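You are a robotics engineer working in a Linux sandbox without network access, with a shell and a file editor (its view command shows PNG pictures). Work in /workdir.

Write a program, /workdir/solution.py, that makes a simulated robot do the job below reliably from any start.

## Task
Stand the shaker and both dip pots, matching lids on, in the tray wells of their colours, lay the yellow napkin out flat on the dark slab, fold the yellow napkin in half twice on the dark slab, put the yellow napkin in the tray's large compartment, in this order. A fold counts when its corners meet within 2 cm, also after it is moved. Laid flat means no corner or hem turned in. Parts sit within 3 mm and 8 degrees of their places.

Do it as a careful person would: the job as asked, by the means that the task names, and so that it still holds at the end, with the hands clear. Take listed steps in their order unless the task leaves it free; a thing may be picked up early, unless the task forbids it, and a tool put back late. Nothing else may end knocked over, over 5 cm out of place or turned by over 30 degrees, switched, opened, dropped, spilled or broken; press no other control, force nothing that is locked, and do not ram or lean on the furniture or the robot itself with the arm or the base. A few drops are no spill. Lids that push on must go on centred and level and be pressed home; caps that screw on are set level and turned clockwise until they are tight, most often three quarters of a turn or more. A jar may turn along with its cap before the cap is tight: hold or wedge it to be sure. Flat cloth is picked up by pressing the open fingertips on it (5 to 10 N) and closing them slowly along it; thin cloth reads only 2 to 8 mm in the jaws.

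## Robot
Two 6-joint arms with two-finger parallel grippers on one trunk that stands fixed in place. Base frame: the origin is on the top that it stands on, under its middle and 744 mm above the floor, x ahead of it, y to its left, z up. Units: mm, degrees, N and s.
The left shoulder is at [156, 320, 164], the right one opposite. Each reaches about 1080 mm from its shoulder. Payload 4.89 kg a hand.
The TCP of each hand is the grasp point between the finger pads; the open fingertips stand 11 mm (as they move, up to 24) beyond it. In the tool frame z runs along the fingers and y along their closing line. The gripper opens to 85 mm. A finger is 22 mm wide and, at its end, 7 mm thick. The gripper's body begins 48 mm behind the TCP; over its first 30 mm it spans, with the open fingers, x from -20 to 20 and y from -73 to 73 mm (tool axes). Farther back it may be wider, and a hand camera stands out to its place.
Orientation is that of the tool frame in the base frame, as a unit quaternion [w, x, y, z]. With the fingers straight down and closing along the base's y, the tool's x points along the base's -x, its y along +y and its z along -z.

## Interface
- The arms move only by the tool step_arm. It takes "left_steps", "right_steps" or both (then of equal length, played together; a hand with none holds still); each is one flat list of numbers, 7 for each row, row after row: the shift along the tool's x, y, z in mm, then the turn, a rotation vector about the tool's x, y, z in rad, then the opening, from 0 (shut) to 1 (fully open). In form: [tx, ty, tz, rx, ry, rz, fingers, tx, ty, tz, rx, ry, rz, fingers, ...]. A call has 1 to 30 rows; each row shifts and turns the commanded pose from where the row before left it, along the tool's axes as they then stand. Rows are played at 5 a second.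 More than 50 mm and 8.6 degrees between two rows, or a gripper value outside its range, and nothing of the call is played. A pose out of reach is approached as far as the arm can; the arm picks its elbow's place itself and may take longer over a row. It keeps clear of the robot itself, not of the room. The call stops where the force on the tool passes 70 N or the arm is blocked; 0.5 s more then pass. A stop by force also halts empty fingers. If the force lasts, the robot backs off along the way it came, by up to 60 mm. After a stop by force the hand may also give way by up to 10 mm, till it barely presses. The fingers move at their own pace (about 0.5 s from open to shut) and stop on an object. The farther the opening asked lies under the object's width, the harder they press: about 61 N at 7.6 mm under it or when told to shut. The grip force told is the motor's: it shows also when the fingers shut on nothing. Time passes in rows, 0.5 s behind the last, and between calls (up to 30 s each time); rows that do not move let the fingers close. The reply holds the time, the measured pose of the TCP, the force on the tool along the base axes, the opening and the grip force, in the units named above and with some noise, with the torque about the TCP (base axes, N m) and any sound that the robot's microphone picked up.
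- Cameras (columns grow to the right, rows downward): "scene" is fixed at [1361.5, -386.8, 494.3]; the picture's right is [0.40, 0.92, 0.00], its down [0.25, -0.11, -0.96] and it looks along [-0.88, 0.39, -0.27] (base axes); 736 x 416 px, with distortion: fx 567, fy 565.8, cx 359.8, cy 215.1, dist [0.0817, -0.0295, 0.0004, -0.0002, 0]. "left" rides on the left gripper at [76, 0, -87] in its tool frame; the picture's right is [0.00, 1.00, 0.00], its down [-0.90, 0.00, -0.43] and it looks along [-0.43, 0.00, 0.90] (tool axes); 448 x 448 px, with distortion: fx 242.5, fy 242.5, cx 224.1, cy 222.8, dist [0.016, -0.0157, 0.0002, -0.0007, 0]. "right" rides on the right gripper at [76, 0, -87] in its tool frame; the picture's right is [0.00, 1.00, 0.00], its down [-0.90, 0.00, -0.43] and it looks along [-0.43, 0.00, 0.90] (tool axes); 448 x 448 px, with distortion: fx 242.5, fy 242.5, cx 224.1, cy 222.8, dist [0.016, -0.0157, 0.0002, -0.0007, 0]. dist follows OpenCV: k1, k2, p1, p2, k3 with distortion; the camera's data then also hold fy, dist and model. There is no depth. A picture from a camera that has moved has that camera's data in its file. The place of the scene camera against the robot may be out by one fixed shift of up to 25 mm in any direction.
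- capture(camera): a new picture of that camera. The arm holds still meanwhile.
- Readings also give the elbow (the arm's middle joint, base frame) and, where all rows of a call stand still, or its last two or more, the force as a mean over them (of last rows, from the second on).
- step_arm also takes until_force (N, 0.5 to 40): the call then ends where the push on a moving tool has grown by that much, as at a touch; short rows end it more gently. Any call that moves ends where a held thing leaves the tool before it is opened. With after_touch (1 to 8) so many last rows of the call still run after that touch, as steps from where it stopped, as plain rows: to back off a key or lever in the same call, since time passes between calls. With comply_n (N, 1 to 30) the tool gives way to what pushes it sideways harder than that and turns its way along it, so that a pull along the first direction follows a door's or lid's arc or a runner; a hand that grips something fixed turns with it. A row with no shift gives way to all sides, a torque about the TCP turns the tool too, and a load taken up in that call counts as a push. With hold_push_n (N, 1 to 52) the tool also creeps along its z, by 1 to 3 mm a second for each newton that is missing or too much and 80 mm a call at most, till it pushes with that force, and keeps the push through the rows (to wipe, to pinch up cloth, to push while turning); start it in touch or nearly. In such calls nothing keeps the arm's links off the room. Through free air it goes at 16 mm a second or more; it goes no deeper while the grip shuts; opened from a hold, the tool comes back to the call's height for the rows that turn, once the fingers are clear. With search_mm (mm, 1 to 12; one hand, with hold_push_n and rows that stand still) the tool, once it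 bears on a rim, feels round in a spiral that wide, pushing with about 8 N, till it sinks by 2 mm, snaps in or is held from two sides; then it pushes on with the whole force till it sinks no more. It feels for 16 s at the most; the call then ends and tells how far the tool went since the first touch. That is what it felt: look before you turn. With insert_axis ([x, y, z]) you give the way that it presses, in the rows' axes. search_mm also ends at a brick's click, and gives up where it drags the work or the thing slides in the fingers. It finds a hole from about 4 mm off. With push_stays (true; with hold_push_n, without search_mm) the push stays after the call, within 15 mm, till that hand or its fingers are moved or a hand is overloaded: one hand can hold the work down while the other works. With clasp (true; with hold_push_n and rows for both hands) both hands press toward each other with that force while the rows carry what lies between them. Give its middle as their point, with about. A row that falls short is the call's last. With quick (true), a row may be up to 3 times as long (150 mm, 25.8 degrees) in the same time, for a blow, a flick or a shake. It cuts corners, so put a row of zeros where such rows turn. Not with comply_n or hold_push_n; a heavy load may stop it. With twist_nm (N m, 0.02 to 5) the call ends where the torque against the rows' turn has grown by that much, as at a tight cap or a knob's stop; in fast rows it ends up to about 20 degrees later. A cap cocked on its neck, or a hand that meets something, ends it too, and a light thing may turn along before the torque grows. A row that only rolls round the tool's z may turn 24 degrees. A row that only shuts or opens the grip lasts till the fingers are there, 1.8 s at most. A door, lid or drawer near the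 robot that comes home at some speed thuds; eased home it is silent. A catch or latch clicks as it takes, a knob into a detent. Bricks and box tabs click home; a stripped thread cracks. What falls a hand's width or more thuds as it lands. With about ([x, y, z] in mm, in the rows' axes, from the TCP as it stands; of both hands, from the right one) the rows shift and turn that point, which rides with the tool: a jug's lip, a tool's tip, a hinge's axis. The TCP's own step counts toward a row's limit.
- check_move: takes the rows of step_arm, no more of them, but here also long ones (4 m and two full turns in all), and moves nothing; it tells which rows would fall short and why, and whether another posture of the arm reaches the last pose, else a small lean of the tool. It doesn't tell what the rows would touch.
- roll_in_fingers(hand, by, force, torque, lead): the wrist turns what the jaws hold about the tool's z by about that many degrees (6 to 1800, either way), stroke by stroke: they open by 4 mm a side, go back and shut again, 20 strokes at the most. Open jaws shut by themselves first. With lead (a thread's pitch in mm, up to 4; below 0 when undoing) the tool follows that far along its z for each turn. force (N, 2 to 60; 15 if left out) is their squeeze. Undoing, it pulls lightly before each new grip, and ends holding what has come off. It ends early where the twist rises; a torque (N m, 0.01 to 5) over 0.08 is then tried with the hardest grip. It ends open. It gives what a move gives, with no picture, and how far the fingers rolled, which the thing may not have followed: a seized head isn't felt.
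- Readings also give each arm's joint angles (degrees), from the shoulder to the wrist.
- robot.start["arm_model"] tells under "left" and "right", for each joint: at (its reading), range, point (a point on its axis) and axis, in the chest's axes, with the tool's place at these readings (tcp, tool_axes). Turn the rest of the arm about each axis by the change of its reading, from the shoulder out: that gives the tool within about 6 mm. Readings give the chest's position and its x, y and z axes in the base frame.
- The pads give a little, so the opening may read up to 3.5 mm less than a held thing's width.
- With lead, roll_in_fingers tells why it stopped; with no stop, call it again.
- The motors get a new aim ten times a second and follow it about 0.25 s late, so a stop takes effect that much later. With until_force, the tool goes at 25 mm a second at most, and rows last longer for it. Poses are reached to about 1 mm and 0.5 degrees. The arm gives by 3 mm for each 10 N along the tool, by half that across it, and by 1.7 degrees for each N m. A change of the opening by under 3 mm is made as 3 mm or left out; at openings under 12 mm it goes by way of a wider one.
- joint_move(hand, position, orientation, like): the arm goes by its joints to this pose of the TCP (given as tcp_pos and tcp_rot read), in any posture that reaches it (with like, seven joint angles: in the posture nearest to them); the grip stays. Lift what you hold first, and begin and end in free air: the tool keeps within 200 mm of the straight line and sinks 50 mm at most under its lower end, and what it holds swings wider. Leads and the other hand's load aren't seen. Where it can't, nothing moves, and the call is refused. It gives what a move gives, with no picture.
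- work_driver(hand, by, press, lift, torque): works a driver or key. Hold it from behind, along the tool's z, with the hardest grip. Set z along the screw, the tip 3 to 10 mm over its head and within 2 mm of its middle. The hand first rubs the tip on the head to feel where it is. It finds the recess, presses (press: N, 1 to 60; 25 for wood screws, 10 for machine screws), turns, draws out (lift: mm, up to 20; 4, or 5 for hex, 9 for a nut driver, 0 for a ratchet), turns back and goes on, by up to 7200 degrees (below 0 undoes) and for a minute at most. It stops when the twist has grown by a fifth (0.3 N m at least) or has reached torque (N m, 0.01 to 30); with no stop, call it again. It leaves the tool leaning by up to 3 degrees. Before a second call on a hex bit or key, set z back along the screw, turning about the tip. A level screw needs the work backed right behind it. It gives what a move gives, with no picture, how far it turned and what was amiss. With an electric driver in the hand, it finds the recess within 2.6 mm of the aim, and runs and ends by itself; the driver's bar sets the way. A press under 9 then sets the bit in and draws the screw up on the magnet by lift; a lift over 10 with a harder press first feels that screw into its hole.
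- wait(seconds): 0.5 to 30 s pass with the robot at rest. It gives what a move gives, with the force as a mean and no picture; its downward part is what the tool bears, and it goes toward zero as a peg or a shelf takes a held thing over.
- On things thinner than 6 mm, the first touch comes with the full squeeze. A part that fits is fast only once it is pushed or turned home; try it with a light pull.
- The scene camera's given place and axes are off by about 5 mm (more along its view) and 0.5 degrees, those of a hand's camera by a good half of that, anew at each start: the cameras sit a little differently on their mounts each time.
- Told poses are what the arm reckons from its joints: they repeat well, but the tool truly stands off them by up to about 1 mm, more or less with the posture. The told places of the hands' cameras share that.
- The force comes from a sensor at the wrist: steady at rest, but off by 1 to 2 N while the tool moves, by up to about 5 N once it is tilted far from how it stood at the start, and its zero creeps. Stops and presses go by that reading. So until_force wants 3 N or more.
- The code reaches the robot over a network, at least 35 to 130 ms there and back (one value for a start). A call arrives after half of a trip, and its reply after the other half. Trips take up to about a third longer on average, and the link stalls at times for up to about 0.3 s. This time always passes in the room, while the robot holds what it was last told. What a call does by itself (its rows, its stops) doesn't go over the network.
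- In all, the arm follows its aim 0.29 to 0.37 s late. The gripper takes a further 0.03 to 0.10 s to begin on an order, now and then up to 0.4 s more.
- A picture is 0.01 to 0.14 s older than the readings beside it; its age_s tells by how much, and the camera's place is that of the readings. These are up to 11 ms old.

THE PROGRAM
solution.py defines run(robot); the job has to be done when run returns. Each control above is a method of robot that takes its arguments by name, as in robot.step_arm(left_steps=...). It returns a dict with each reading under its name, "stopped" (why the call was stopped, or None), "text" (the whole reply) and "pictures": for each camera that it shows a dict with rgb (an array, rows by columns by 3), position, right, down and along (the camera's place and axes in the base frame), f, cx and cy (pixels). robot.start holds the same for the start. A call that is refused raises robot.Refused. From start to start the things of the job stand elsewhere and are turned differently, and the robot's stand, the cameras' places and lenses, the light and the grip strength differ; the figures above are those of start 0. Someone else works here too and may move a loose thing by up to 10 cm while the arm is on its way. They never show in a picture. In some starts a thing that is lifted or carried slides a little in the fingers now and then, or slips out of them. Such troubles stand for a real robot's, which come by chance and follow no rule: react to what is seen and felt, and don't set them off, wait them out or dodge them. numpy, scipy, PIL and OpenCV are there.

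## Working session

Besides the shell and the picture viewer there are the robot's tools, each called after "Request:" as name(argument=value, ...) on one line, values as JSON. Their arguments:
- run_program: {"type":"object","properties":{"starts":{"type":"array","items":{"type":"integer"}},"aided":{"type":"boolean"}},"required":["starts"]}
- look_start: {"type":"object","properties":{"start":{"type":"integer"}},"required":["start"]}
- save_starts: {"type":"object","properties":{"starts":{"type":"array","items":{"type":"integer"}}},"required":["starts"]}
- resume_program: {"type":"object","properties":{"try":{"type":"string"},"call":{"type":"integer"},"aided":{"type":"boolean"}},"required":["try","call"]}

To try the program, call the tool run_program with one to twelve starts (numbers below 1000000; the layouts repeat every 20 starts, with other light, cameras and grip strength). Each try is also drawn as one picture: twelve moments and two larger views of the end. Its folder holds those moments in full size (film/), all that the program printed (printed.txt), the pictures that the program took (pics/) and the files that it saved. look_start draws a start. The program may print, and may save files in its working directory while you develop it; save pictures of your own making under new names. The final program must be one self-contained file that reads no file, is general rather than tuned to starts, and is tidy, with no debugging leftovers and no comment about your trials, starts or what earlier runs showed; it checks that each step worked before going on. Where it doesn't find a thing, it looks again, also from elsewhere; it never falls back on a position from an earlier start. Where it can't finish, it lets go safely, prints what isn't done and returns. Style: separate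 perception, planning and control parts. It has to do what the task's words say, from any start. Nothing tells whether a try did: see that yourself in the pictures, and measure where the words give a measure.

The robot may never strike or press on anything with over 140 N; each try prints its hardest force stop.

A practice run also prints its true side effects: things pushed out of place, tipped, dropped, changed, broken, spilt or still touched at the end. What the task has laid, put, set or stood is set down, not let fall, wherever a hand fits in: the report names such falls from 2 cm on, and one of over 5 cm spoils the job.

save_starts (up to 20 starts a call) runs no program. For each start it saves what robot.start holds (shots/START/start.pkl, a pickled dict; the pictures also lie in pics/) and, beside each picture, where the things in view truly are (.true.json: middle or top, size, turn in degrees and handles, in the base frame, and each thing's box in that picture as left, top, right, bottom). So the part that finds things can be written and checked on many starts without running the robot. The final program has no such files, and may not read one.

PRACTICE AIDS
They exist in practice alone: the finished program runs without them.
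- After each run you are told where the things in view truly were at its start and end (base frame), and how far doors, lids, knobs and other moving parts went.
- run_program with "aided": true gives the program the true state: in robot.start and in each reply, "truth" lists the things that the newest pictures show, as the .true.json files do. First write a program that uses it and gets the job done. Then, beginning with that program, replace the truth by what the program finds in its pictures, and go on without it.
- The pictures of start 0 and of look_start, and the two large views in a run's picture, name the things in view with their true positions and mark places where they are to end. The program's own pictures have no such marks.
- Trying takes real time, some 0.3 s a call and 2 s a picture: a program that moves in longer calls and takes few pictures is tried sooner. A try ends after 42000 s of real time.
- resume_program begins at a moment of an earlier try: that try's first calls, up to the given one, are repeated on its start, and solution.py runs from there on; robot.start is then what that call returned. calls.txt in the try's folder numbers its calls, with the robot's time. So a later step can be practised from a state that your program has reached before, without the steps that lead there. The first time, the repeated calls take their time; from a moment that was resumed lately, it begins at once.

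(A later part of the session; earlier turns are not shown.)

View /tmp/m.png

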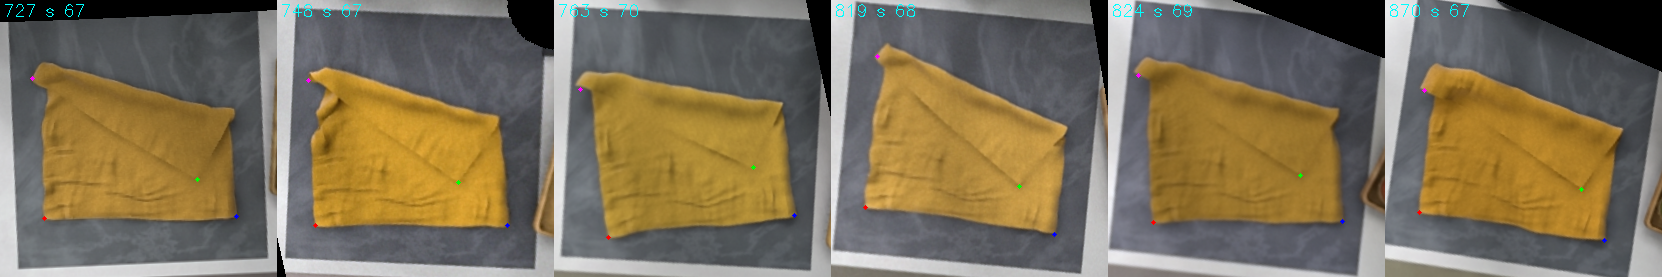

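```bash
cd /workdir && wc -l src/* && cat dev/mk.sh && cat dev/mt.sh && cat src/00_head.py && cat src/70_folding.py
```

```text
   149 src/00_head.py
   175 src/10_view.py
   266 src/15_things.py
   116 src/20_napkin.py
    92 src/30_kin.py
   144 src/40_plan.py
   398 src/45_drape.py
   199 src/50_control.py
   123 src/52_draping.py
    96 src/55_eyes.py
   140 src/60_rigid.py
   121 src/70_folding.py
  2019 total
#!/bin/bash
# usage: dev/mk.sh files...   builds solution.py from src (all but 90_run) + harness + files
cd /workdir; cat $(ls src/*.py | grep -v 90_) dev/harness.py "$@" > solution.py; python3 -m py_compile solution.py
python3 dev/undef.py
#!/bin/bash
cd /workdir; rm -rf /tmp/mock/000_start3; dev/mk.sh "$@"; MOCK=1 python3 dev/mock.py 3 runs/021_start303/cap001.pk | tail -4; grep -E "TROUBLE|Error|line " /tmp/mock/000_start3/log.txt | tail -4 | cut -c1-200; wc -l /tmp/mock/000_start3/rec.jsonl
"""Set a tasting tray: shaker and lidded dip pots into their wells, then the napkin, laid flat and folded twice.

Units are mm, degrees and N; places are in the robot's base frame. The parts of this file:
geometry, perception (pictures -> places), planning (places -> poses and paths),
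control (paths -> robot calls) and the job itself.
"""
import functools
import itertools
import re
from collections import namedtuple

import cv2
import numpy as np
from scipy import ndimage, optimize
from scipy.spatial.transform import Rotation

HANDS = ("left", "right")
OTHER = {"left": "right", "right": "left"}
UP = np.array([0.0, 0.0, 1.0])
FULL_OPENING = 85.0


class Trouble(Exception):
    """A step did not work out."""


class NoWay(Trouble):
    """An arm has no clear way to a pose."""


# ======================================================================================
# Geometry
# ======================================================================================

Pose = namedtuple("Pose", "pos rot")
Capsules = namedtuple("Capsules", "starts ends radii")


def first(findings):
    """The first finding that isn't None, else None."""
    return next((finding for finding in findings if finding is not None), None)


def unit(v):
    v = np.asarray(v, float)
    return v / (np.linalg.norm(v, axis=-1, keepdims=True) + 1e-12)


def dot(a, b):
    return (a * b).sum(-1)


def span(a, b):
    """Level distance between two places."""
    return float(np.hypot(a[0] - b[0], a[1] - b[1]))


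def at_height(xy, z):
    return np.array([xy[0], xy[1], z], float)


def heading(degrees):
    return np.array([np.cos(np.radians(degrees)), np.sin(np.radians(degrees))])


def bearing(v):
    return float(np.degrees(np.arctan2(v[1], v[0])))


def left_of(v):
    return np.array([-v[1], v[0]])


def wrap(degrees, period=360.0):
    return (degrees + period / 2) % period - period / 2


def ramp(value, low, high):
    return np.clip((value - low) / (high - low), 0, 1)


def turn(axis, degrees):
    return Rotation.from_rotvec(np.radians(degrees) * unit(axis)).as_matrix()


def angle_between(rot_a, rot_b):
    return float(np.degrees(Rotation.from_matrix(rot_a.T @ rot_b).magnitude()))


def tool_rot(yaw=0.0, tilt=0.0):
    """Fingers down, closing across the heading `yaw`; `tilt` leans the hand toward that heading."""
    return turn(UP, yaw) @ np.diag([-1.0, 1.0, -1.0]) @ turn([0, 1, 0], tilt)


def leaned(rot, toward, degrees):
    """The orientation `rot` with the back of the hand leaned toward a level direction."""
    return turn([-toward[1], toward[0], 0.0], degrees) @ rot


def between(a, b, t):
    swing = Rotation.from_matrix(a.rot.T @ b.rot).as_rotvec()
    return Pose(a.pos + (b.pos - a.pos) * t, a.rot @ Rotation.from_rotvec(swing * t).as_matrix())


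def shifted(pose, by):
    return Pose(pose.pos + np.asarray(by, float), pose.rot)


def stack(poses):
    return Pose(np.array([pose.pos for pose in poses]), np.array([pose.rot for pose in poses]))


def segment_distance(a0, a1, b0, b1):
    """Shortest distance between two line segments; works on arrays of them."""
    da, db, r = a1 - a0, b1 - b0, a0 - b0
    aa, bb, ab = dot(da, da) + 1e-9, dot(db, db) + 1e-9, dot(da, db)
    ar, br = dot(da, r), dot(db, r)
    s = np.clip((ab * br - ar * bb) / (aa * bb - ab * ab + 1e-9), 0, 1)
    t = np.clip((ab * s + br) / bb, 0, 1)
    s = np.clip((ab * t - ar) / aa, 0, 1)
    return np.linalg.norm(r + da * s[..., None] - db * t[..., None], axis=-1)


def capsules(items):
    """Capsules from a list of (end, end, radius); the ends may be arrays of places."""
    starts, ends, radii = zip(*items)
    return Capsules(np.stack(starts, -2).astype(float), np.stack(ends, -2).astype(float), np.array(radii, float))


def part(shapes, which):
    return Capsules(shapes.starts[..., which, :], shapes.ends[..., which, :], shapes.radii[which])


def joined(*shapes):
    return Capsules(*(np.concatenate(field) for field in zip(*filter(None, shapes))))


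def gap(a, b):
    """Smallest gap between two sets of capsules."""
    distances = segment_distance(a.starts[..., :, None, :], a.ends[..., :, None, :],
                                 b.starts[..., None, :, :], b.ends[..., None, :, :])
    return (distances - a.radii[:, None] - b.radii).min((-2, -1))


def tip_reach(opening):
    """How far the fingertips stand beyond the TCP at an opening."""
    return np.interp(opening, [0, 12, 30, 43.3, 55.4, 68.5, 85.3], [23.7, 23.9, 23.3, 22, 19.7, 16.3, 10.5])




# ======================================================================================
# The job: the napkin
# ======================================================================================

class Folding:
    """Lays the napkin out flat, folds it twice and puts it into the tray."""

    CRUMPLED, FLAT, HALVED, QUARTERED, STOWED = range(5)
    STEPS = ("laid out flat", "folded once", "folded twice", "in the tray")
    MOVES, WAYS, BY_CREASE = 30, 5, True

    def __init__(self, eyes):
        self.eyes, self.arms, self.site = eyes, eyes.arms, eyes.site
        self.draping = Draping(eyes.arms)
        self.stage, self.missed = self.CRUMPLED, False
        self.side, self.widest = 1.54 * self.site.slab.half, 0.0
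        self.place, self.reach = self.site.slab.centre, 225
        self.creases, self.tip, self.flattenings = [], 0.0, 0

    def run(self):
        """Returns the steps that are not done."""
        for moves_left in range(self.MOVES, -1, -1):
            try:
                napkin = self.inspect()
                if self.stage == self.STOWED or not moves_left:
                    break
                self.advance(napkin)
            except Trouble as trouble:
                print("napkin: %s" % trouble)
                self.arms.let_go()
        return self.STEPS[self.stage:]

    def inspect(self):
        """Sees how far the napkin has got. A step back is believed only after a second look."""
        for wider in (1.0, 1.2):
            napkin = self.eyes.see_napkin(self.place, wider * self.reach)
            if self.judge(napkin) >= self.stage:
                break
        self.stage = self.judge(napkin)
        self.creases = [*self.creases, self.site.slab.yaw][:np.clip(self.stage - self.FLAT, 0, 2)]
        return napkin

    def judge(self, napkin):
        _, _, *sides = napkin.box(0)
        short, long = np.sort(sides) / self.side
        neat = napkin.area > 0.885 * np.prod(sides) and short > 0.46
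        if short > 0.9 and (neat if self.stage >= self.FLAT else napkin.is_flat(max(self.flattenings / 3, 1)) and self.site.slab.beyond(napkin.outline).max() < 12):
            return self.FLAT
        if self.stage >= self.FLAT and neat and short < 0.55 and long > 0.92:
            return self.HALVED
        if self.stage >= self.HALVED and neat and long < 0.56:
            return self.STOWED if self.site.tray.compartment.beyond(napkin.outline).max() < 4 else self.QUARTERED
        return self.CRUMPLED

    def sheets(self, napkin):
        """The napkin's rectangle, for each side by which it can be scooped up next."""
        if self.stage == self.FLAT:
            return [Sheet(*napkin.box(self.site.slab.yaw))]
        if self.stage == self.HALVED:
            return [Sheet(*napkin.box(self.creases[0] - 90 * side), 1, side) for side in (1, -1)]
        if self.BY_CREASE:
            return [Sheet(*napkin.box(self.creases[-1]), 2)]
        return [Sheet(*napkin.box(self.creases[0] + 180), 2, np.sign(wrap(self.creases[0] - self.creases[-1])))]

    def moves(self, napkin):
        """The moves that would bring the napkin on, the best first; None for each that can't be made."""
        planner, slab, compartment = ClothPlanner(self.eyes.planner), self.site.slab, self.site.tray.compartment
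        outside = planner.part_at_brink(napkin, self.side)
        if self.stage == self.CRUMPLED:
            step, sheets = planner.flattening, [Sheet(*hem) for hem in napkin.hems(slab.yaw, self.side)]
            ready = [outside] if outside.width > 0.75 * self.side else []
        else:
            step, sheets = planner.stowing if self.stage == self.QUARTERED else planner.folding, self.sheets(napkin)
            ready = filter(planner.sticks_out, sheets)
        if not self.missed:
            yield from map(step, ready)
        if outside.width > 0.4 * self.side:
            yield planner.drawing(napkin, napkin.centre - 55 * heading(slab.yaw))
        if self.stage == self.QUARTERED and compartment.beyond(napkin.centre) < 0:
            yield planner.drawing(napkin, compartment.centre)
        else:
            yield planner.sliding(sheets, step)
        if self.stage == self.CRUMPLED and napkin.area > min(1.04 * self.widest, 0.7 * self.side ** 2):
            yield planner.spreading(napkin, self.side)
            if span(napkin.centre, slab.centre) > 45:
                yield planner.drawing(napkin, slab.centre)
        yield planner.trailing(napkin, self.side, self.tip)

    def advance(self, napkin):
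        """Makes the next move, by the first way that the arms can go."""
        for _ in range(self.WAYS):
            move = first(self.moves(napkin))
            if move is None:
                break
            try:
                self.missed = not self.draping.run(move, self.note)
            except NoWay:
                continue
            if isinstance(move, Trail):
                self.widest, self.tip = 0.0, self.tip + 90 * self.missed
            elif isinstance(move, Spread):
                self.widest = max(self.widest, napkin.area)
            return
        raise Trouble("the arms don't reach it")

    def note(self, move):
        """Keeps track of where the napkin lies after a move, which ways its creases face, and where its loosest tip is."""
        self.place = move.lay.centre
        if isinstance(move, Slide):
            self.creases = [crease + wrap(move.lay.yaw - move.grasp.yaw) for crease in self.creases]
        elif isinstance(move, Turnover):
            self.creases = [*self.creases, self.site.slab.yaw]
        elif isinstance(move, Stow):
            self.creases = [move.lay.yaw + np.sign(move.grasp.lean) * (crease - self.site.slab.yaw) for crease in self.creases]
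        else:
            self.creases = []
            self.flattenings += isinstance(move, Flatten)
        self.tip = bearing(-heading(self.creases).sum(-1)) if self.creases else move.lay.yaw + 180
        self.reach = (225, 200, 140)[len(self.creases)]
```

```bash
cd /workdir && cat src/45_drape.py
```

```text
# ======================================================================================
# Planning: cloth
# ======================================================================================

# Two hands stand `half` to either side of the middle; 0 means one hand. The fingers close along the forward
# heading, `yaw`. The middle is where they meet; open, they stand `ahead` of it. `hang` is the length of cloth
# that hangs under them once it is lifted. A hand with a forward `lean` scoops the cloth up at the table's edge;
# one without comes down on it from above.
Grasp = namedtuple("Grasp", "middle yaw half opening hang ahead lean", defaults=(0, 0))
Lay = namedtuple("Lay", "end yaw centre cost")  # where the grasp's middle and the cloth's end up; 0 is the best cost
Hold = namedtuple("Hold", "side turn tilt")  # one hand's side (1 is left), and its orientation against the heading


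class Sheet(namedtuple("Sheet", "centre yaw length width folds crease", defaults=(0, 0))):
    """The cloth as a rectangle.

    `yaw` points to the side that is to be scooped up next. The last crease lies on that side's left (1) or right (-1).
    """

    @property
    def overhang(self):
        """How far that side is to stick out over the table's edge; the fewer its layers, the sooner it droops."""
        return (25.0, 28.0, 30.0 if self.crease else 26.0)[self.folds]

    def place(self, back, left):
        """The place so far behind that side's middle, and to its left."""
        return self.centre + (self.length / 2 - back) * heading(self.yaw) + left * heading(self.yaw + 90)


class Move(namedtuple("Move", "grasp lay leans holds worth", defaults=(None, -np.inf))):
    """One move of the cloth. Its stances are rows of x, y, z, yaw, half, forward lean and opening (0 while holding)."""

    LEANS = ((0, 35), (0, 20), (0, 0))  # the choice of forward leans at the two ends of the laying, the best first
    RELEASE, AWAY = 30, (22, 26)  # the opening that lets go, and the step forward and up that follows
    PACE = 12

    def over_grasp(self, ahead, up, opening=0.0, lean=0.0, spread=0.0):
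        middle, yaw, half = self.grasp[:3]
        return [*middle + at_height(ahead * heading(yaw), up), yaw, half and half + spread, lean, opening]

    def over_end(self, ahead, up, opening=0.0, lean=0.0):
        yaw = self.grasp.yaw + wrap(self.lay.yaw - self.grasp.yaw)
        return [*self.lay.end + at_height(ahead * heading(yaw), up), yaw, max(self.grasp.half - 1.5, 0), lean, opening]

    def beyond_brink(self, out, up, opening):
        """The stance with the lower fingertip so far out from the table's edge."""
        lean = self.grasp.lean
        return self.over_grasp(np.sign(lean) * (out - opening / 2 * heading(lean)[0]), up, opening, lean)

    def reaching(self):
        _, _, _, opening, _, ahead, lean = self.grasp
        hover = self.over_grasp(ahead + lean / 2, TRAVEL_HEIGHT + 20, opening, spread=15)
        if lean:
            under = 17 - opening * abs(heading(lean)[1])
            return [hover, *(self.beyond_brink(*place, opening) for place in ((50, 30), (45, under), (8, under)))]
        return [hover, self.over_grasp(ahead, 45, opening), self.over_grasp(ahead, 5, opening)]

    def taking(self):
        if self.grasp.lean:
            return [self.beyond_brink(8, 2, self.grasp.opening), self.beyond_brink(2, 4, 9)]
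        return [self.over_grasp(0, 5, spread=-1.5), self.over_grasp(0, 25, spread=-1.5)]

    def leaving(self):
        (ahead, up), lean = self.AWAY, self.leans[1]
        return [self.over_end(0, 8, self.RELEASE, lean), self.over_end(ahead, 8 + up, self.RELEASE, lean)]

    def patting(self):
        return []

    def rising(self):
        return [self.over_end(20, TRAVEL_HEIGHT + 20, self.RELEASE)]

    def stances(self):
        begin, end, way = self.phases()
        return np.array([*begin, *way[1:-1], *end])

    def phases(self):
        """The stances of the move's beginning, of its end, and of the way from one to the other."""
        yield [*self.reaching(), *self.taking()]
        yield [*self.laying(), *self.leaving(), *self.patting(), *self.rising()]
        yield [self.taking()[-1], *self.carrying(), self.laying()[0]]

    def cloth_room(self, site):
        return np.inf

    @staticmethod
    def poses(stances, hold):
        """A hand's poses at stances, whose heights are those of the lowest corner of a fingertip."""
        stances = np.asarray(stances)
        rots = Rotation.from_euler("ZY", stances[:, [3, 5]], degrees=True).as_matrix() @ tool_rot(hold.turn, hold.tilt)
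        aside = hold.side * stances[:, 4] - 8 * np.sign(hold.turn * hold.tilt)
        raised = 11 * abs(rots[:, 2, 0]) + (7 + stances[:, 6] / 2) * abs(rots[:, 2, 1])
        tips = stances[:, :3] + np.c_[(aside * heading(stances[:, 3] + 90)).T, raised]
        return Pose(tips - tip_reach(stances[:, 6:]) * rots[..., 2], rots)

    def stations(self, stances):
        """Stances as stations for `Arms.glide`."""
        ways = [map(Pose, *self.poses(stances, hold)) for hold in self.holds.values()]
        return [{hand: (pose, stance[6]) if stance[6] else pose for hand, pose in zip(self.holds, poses)}
                for stance, *poses in zip(stances, *ways)]


class Drape(Move):
    """The cloth is lifted till it hangs, and laid down again in a forward sweep.

    It is lifted by LIFT before it travels, and arrives with its end CRUISE above the table. That end brushes the
    table for the length BRUSH while the hands sink by DIP, and is drawn on by DRAG while the rest is laid.
    """

    LIFT, CRUISE, BRUSH, DIP, DRAG = 180, 40, 110, 24, 25

    def carrying(self):
        hang, inward = self.grasp.hang, -np.sign(self.grasp.ahead + self.grasp.lean)
        lifted = self.over_grasp(inward * min(self.LIFT, hang) / 2, self.LIFT, spread=-1.5)
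        return np.linspace(lifted, np.add(self.laying()[0], [0, 0, self.CRUISE - 20, 0, 0, 0, 0]), 9)

    def laying(self):
        hang, (early, late) = self.grasp.hang, self.leans
        run = hang - self.DIP + self.DRAG + self.BRUSH
        return [self.over_end(-run - 10, hang + 20, lean=early), self.over_end(-run, hang + 2, lean=early),
                *np.linspace(self.over_end(self.BRUSH - run, hang - self.DIP, lean=early), self.over_end(-25, 23, lean=late), 3),
                self.over_end(0, 8, lean=late)]

    def cloth_room(self, site):
        """The room that the hanging cloth leaves to things on its way."""
        things = joined(TRUNK, site.obstacles(), None if isinstance(self, Stow) else site.tray_rims())
        stances = np.array([*self.carrying()[2:], *self.laying()])
        width = max(self.grasp.half + 22, 85) * np.c_[heading(stances[:, 3] + 90).T, np.zeros(len(stances))]
        drop = np.minimum(stances[:, 2:3] - self.lay.end[2], self.grasp.hang) * UP
        strips = [(stances[:, :3] + t * width, stances[:, :3] + t * width - drop, 6) for t in np.linspace(-1, 1, 9)]
        return gap(capsules(strips), things).min()


class Spread(Drape):
    LIFT, CRUISE, BRUSH, DIP, DRAG = 80, 60, 60, 30, 0
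    LEANS, AWAY, PACE = ((0, -25), (0, 0), (20, 0), (-20, -20)), (30, 2), 20


class Flatten(Spread):
    LEANS, AWAY = ((0, 30), (0, 15), (0, 0), (-20, -10)), (36, 8)


class Trail(Spread):
    LIFT, CRUISE, DRAG = 400, 90, 50


class Stow(Drape):
    LIFT, CRUISE, BRUSH, DIP, DRAG = 230, 100, 50, 24, 10
    LEANS, AWAY = ((0, 35), (0, 20), (20, 20), (0, 0)), (30, 22)


class Turnover(Move):
    """One end of the cloth is turned over onto the other, like a page."""

    LEANS, AWAY = ((0, 40), (0, 25), (0, 10), (-10, 0), (-20, -10)), (36, 8)
    RISE, ROUNDNESS = 0.82, 1.45  # the arc's height, as a share of the page's length; 1 is a triangle and 2 an ellipse

    def carrying(self):
        angles = np.linspace(0, 180, 13)[1:-1]
        back, up = heading(angles) / np.linalg.norm(heading(angles), self.ROUNDNESS, axis=0)
        start, end = np.array([self.over_grasp(0, 8), self.over_end(0, 8)])
        arc = (start + end + back[:, None] * (start - end)) / 2
        arc[:, 2] += self.RISE * self.grasp.hang * up
        arc[:, 5] = np.interp(angles, (0, 60, 120, 180), (self.grasp.lean, self.leans[0], *self.leans))
        return arc

    def laying(self):
        return [self.over_end(0, 8, lean=self.leans[1])]

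    def patting(self):
        """The way down onto the hem, which the fingers have bent up, and back."""
        return [self.over_end(12, up, 14) for up in (35, 5, 25)]


class Slide(Move):
    """The fingertips rest on the cloth and draw it over the table."""

    LEANS, PACE = ((0, 0),), 6

    def taking(self):
        return self.reaching()[-1:]

    def carrying(self):
        start, end = np.array(self.taking() + self.laying())
        swing, way = end[3] - start[3], np.linspace(start, end, 7)
        for stance, share in zip(way, np.linspace(0, 1, 7)):
            chord = share * np.sinc(share * swing / 360) / np.sinc(swing / 360) * (end - start)[:3]
            stance[:3] = start[:3] + turn(UP, (share - 1) * swing / 2) @ chord
        return way

    def laying(self):
        return [self.over_end(0, 5, self.grasp.opening)]

    def leaving(self):
        return []

    def rising(self):
        return [self.over_end(0, up, self.grasp.opening) for up in (15, 45, TRAVEL_HEIGHT + 20)]


class ClothPlanner:
    """Chooses where the napkin is gripped and laid, and with which hands in which postures."""

    ENOUGH = 16.0
    HEM_DEPTH, TIP_OPENING = 36.5, 38.0
    SCOOP_LEANS, HEM_INSET, FOLD_INSETS, TIP_INSET = (55, 40, 30), 22.0, (22.0, 15.0), 60.0
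    SHORT, TRAIL, CORNER_INSET, CREASE_INSET = (1.0, 1.0), (180, 180, 180), 48.0, 38.0

    def __init__(self, planner):
        self.planner, self.site = planner, planner.site

    def trailing(self, napkin, side, way):
        """The move that pinches up the top layer near the tip that lies some way, so that the napkin falls open."""
        ways = {way: 0.1 * abs(wrap(way - 90)) for way in range(0, 360, 45)}
        hang = np.sqrt(2) * side - self.TIP_INSET
        for place, yaw in napkin.tips(way, self.TIP_INSET):
            grasps = [Grasp(self.site.ground(place), yaw + off, 0, self.TIP_OPENING, hang) for off in (0, 180)]
            trail = self._choose(Trail, grasps, self._lays(side, 0, side / 2, ways, self._near(45)))
            if trail:
                return trail
        return None

    def spreading(self, napkin, side):
        """The move that pinches the napkin up along a stretch of hem that ends in a corner.

        It is laid down so that the other hem from that corner faces the table's front edge.
        """
        edges = [edge for edge in napkin.edges(50) if 0.4 * side < span(edge.start, edge.end) < 1.08 * side and edge.square.any()]
        for edge in sorted(edges, key=lambda edge: -span(edge.start, edge.end) - 200 * edge.square.sum()):
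            along = unit(edge.end - edge.start)
            insets = [np.interp(span(edge.start, edge.end), (200, 280), (32 if square else 13, 48)) for square in edge.square]
            ends = edge.start + insets[0] * along, edge.end - insets[1] * along
            grasp = self._edge_grasp(np.mean(ends, axis=0), bearing(along) - 90, span(*ends) / 2, self.HEM_DEPTH, side)
            ways = {way + off: 0.25 * abs(off) for way in np.array([90, -90])[edge.square] for off in range(-40, 41, 10)}
            spread = self._choose(Spread, [grasp], self._lays(side, side / 2, side / 2 - self.HEM_DEPTH, ways, self._near(45)))
            if spread:
                return spread
        return None

    def flattening(self, sheet):
        """The move that scoops the napkin up by both corners of a hem and lays it out, if it can with the same face up."""
        middle, side = self._on_brink(sheet.centre, sheet.yaw), sheet.length
        ways = {way + off: 0.3 * abs(off) + 0.05 * abs(way - 180) for way in (0, 90, 180, 270) for off in (0, 5, -5)}
        lays = self._lays(side, side, side / 2 - sheet.overhang, ways, self._near(12))
        return first(self._choose(Flatten, self._scoops(middle, face, sheet.width / 2 - self.HEM_INSET, side - sheet.overhang), lays)
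                     for face in (1, -1))

    def folding(self, sheet):
        """The move that turns the side that sticks out over onto the opposite one."""
        hinge = self.site.ground(sheet.centre)
        middle, ahead = self._on_brink(hinge, sheet.yaw), at_height(heading(sheet.yaw), 0)
        grasps = self._scoops(middle, -1, sheet.width / 2 - self.FOLD_INSETS[sheet.folds], span(middle, hinge))
        lay = Lay(2 * hinge - middle + self.SHORT[sheet.folds] * ahead, 2 * sheet.yaw - grasps[0].yaw, hinge - sheet.length / 4 * ahead, 0)
        return self._choose(Turnover, grasps, [lay])

    def stowing(self, sheet):
        """The move that takes the folded napkin by its four hems and lays it in the tray.

        It is held nearer to the loose corners than to the crease, which is stiffer, so that neither side flops over.
        """
        (centre, yaw, _), hang = self.site.tray.compartment, sheet.length - sheet.overhang
        aside = sheet.crease * (self.CORNER_INSET - sheet.width / 2)
        middle = self._on_brink(sheet.place(0, aside), sheet.yaw)
        return self._choose_among(Stow, [
            (grasp, Lay(centre + turn(UP, way) @ [hang - sheet.length / 2, face * aside, 0], way, centre, 0))
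            for face in (1, -1) for grasp in self._scoops(middle, face, 0, hang) for way in yaw + np.arange(0, 360, 90)])

    def part_at_brink(self, napkin, side):
        """The sheet behind the stretch of cloth that lies across the table's front edge; its width may be 0."""
        yaw = self.site.slab.yaw
        place = self._on_brink(napkin.centre, yaw)[:2] + 3 * heading(yaw)
        right, left = napkin.chord(place, heading(yaw + 90))
        return Sheet(place + (left + right) / 2 * heading(yaw + 90), yaw, side, left - right)

    def sticks_out(self, sheet):
        """Whether a sheet's side sticks out over the table's front edge as far as a scoop needs."""
        slab = self.site.slab
        ends = np.array([sheet.place(sheet.overhang, share * sheet.width) for share in (-0.4, 0.4)])
        return abs((ends - slab.centre[:2]) @ heading(slab.yaw) - self.site.brink).max() < 12

    def sliding(self, sheets, then):
        """The move that slides the cloth till the side of one of some sheets sticks out. `then` plans the move to follow."""
        return self._choose_among(Slide, [option for sheet in sheets for option in self._slides(sheet, then)])

    def drawing(self, napkin, goal):
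        """The move by which one hand draws the napkin, as it lies, till its middle is on a place."""
        way = goal[:2] - napkin.centre
        place = self.site.ground(napkin.centre + max(napkin.chord(napkin.centre, unit(way))[1] - 55, 0) * unit(way))
        grasp = Grasp(place, bearing(way) + 90, 0, 64, 0)
        return self._choose(Slide, [grasp], [Lay(place + at_height(way, 0), grasp.yaw, self.site.ground(goal), 0)])

    def _slides(self, sheet, then):
        """The (grasp, lay) pairs that bring a sheet to the table's edge. While it turns, it should trail behind its crease."""
        slab, grasp, ample = self.site.slab, self._press(sheet), sheet._replace(length=sheet.length + 10 * (sheet.folds == 1))
        swing = wrap(slab.yaw - sheet.yaw)
        offset = turn(UP, swing) @ at_height(grasp.middle[:2] - sheet.centre, 0)
        drawn = (grasp.middle - offset - slab.centre) @ slab.axes()[:, 1] + sheet.crease * sheet.length * abs(swing) / self.TRAIL[sheet.folds]
        for aside in (-140, -100, -75, -50, -25, 0, 25, 50, 75, 100, 140):
            goal = self._at_brink(sheet, drawn + aside)
            following = abs(swing) < 135 and abs(drawn + aside) + sheet.width / 2 < slab.half and then(self._at_brink(ample, drawn + aside))
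            if following:
                centre, pushed = at_height(goal.centre, self.site.level), max(-sheet.crease * aside, 0)
                yield grasp, Lay(centre + offset, grasp.yaw + swing, centre, 0.15 * abs(aside) + 0.3 * pushed - following.worth)

    def _press(self, sheet):
        """Where fingertips rest to slide a sheet: behind its hem, or on its crease, where the layers can't shift."""
        back, crease = sheet.overhang + 22, sheet.crease * (sheet.width / 2 - 8 - 6 * sheet.folds)
        place, yaw, half, opening = ((sheet.place(back, 0), 0, sheet.width / 2 - 30, 10),
                                     (sheet.place(sheet.length / 2, crease), 90 * sheet.crease, sheet.length / 2 - back, 10),
                                     (sheet.place(back + 26, crease), 0, 0, 64) if sheet.crease else (sheet.place(self.CREASE_INSET, 0), 90, 0, 64))[sheet.folds]
        return Grasp(self.site.ground(place), sheet.yaw + yaw, half, opening, 0)

    def _at_brink(self, sheet, left):
        """A sheet as it lies with its side sticking out, so far to the left of the slab's middle."""
        slab = self.site.slab
        centre = slab.centre + slab.axes() @ [self.site.brink + sheet.overhang - sheet.length / 2, left, 0]
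        return sheet._replace(centre=centre[:2], yaw=slab.yaw)

    def _scoops(self, middle, face, half, hang):
        """Grasps at the table's front edge, heading outward (face 1) or inward (-1)."""
        return [Grasp(middle, self.site.slab.yaw + 90 - 90 * face, half, FULL_OPENING, hang, lean=face * lean) for lean in self.SCOOP_LEANS]

    def _on_brink(self, place, yaw):
        """Where the line from a place along a heading crosses the table's front edge."""
        slab = self.site.slab
        way = (self.site.brink - (place[:2] - slab.centre[:2]) @ heading(slab.yaw)) / heading(yaw - slab.yaw)[0]
        return at_height(place[:2] + way * heading(yaw), self.site.level)

    def _edge_grasp(self, place, yaw, half, depth, length):
        """One finger pins the cloth at a depth from its edge, and the other pushes the edge up to it."""
        opening = depth + 8
        return Grasp(self.site.ground(place - depth * heading(yaw)), yaw, half, opening, length - depth, ahead=opening / 2)

    @staticmethod
    def _near(best):
        """Places round one that lies so far ahead of the slab's middle, with their costs."""
        return {(best + ahead, left): 0.12 * np.hypot(ahead, left) for ahead in (0, 12, 24) for left in (0, 28, -28, 40, -40)}

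    def _lays(self, depth, width, lead, ways, places):
        """Lays that leave a cloth of this size on the slab, its middle `lead` behind the hands.

        `ways` and `places` hold headings and places in the slab's frame, with their costs.
        """
        slab, lays = self.site.slab, []
        corners = np.array(list(itertools.product((-depth / 2, depth / 2), (-width / 2, width / 2), [0])))
        for way, place in itertools.product(ways, places):
            centre, axes = slab.centre + slab.axes() @ at_height(place, 0), turn(UP, slab.yaw + way)
            if slab.beyond(centre + corners @ axes.T).max() < -4:
                lays.append(Lay(centre + lead * axes[:, 0], slab.yaw + way, centre, ways[way] + places[place]))
        return lays

    def _choose(self, kind, grasps, lays):
        return self._choose_among(kind, itertools.product(grasps, lays))

    def _choose_among(self, kind, options):
        """The best move of a kind with one of some (grasp, lay) pairs; None if there is none."""
        moves = [(lay.cost + 0.04 * abs(wrap(lay.yaw - grasp.yaw)) + 6 * rank - 0.6 * abs(grasp.lean), kind(grasp, lay, leans))
                 for (grasp, lay), (rank, leans) in itertools.product(options, enumerate(kind.LEANS))]
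        best, most = None, -np.inf
        for cost, move in sorted(moves, key=lambda option: option[0]):
            if most > self.ENOUGH - cost - 6:
                break
            for hands in (HANDS, HANDS[::-1]) if move.grasp.half else zip(HANDS):
                worths = np.inf
                for phase in move.phases():
                    worths = np.minimum(worths, self._worths(hands, tuple(map(tuple, np.round(phase, 1)))) - cost)
                    if worths.max() <= most:
                        break
                if worths.max() > most and move.cloth_room(self.site) > 0:
                    choice, most = np.unravel_index(worths.argmax(), worths.shape), worths.max()
                    best = move._replace(holds={hand: self._holds(hands, hand)[index] for hand, index in zip(hands, choice)}, worth=most)
        return best

    @staticmethod
    def _holds(hands, hand):
        """The holds that one of some hands, listed from left to right, can choose from."""
        return [Hold(len(hands) - 1 - 2 * hands.index(hand), *way) for way in itertools.product((90, -90), (0, 15, -15, 30, -30))]

    @functools.lru_cache(maxsize=9999)
    def _worths(self, hands, stances):
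        """How well hands get through stances, with an axis for each hand's holds; minus infinity where they don't."""
        openings, rooms, links, costs = np.array(stances)[:, 6], [], [], []
        for hand in hands:
            holds = self._holds(hands, hand)
            postures = arm_joints(hand, stack([Move.poses(stances, hold) for hold in holds]))
            room = self.planner.room(hand, postures, openings, things=joined(self.site.obstacles(), self.site.tray_rims())).min(-1)
            room[(abs(np.diff(postures, axis=1)) > 100).any((1, 2))] = 0
            if len(hands) == 1 and room.max() > 1:
                room[room > 1] = np.minimum(room[room > 1], self.planner.room_from_resting(hand, postures[room > 1]))
            rooms.append(room)
            links.append([arm_shape(hand, row, openings)[1] if free > 1 else None for row, free in zip(postures, room)])
            costs.append([(hold.tilt / 10) ** 2 for hold in holds])
        room = functools.reduce(np.minimum.outer, rooms)
        for a, b in np.argwhere(room > 1) if len(hands) == 2 else ():
            room[a, b] = min(room[a, b], mutual_room(links[0][a], links[1][b]).min(), stand_room(links[1][b], links[0][a]).min())
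        return np.where(room > 1, np.minimum(room, self.ENOUGH), -np.inf) - functools.reduce(np.add.outer, np.array(costs))
```

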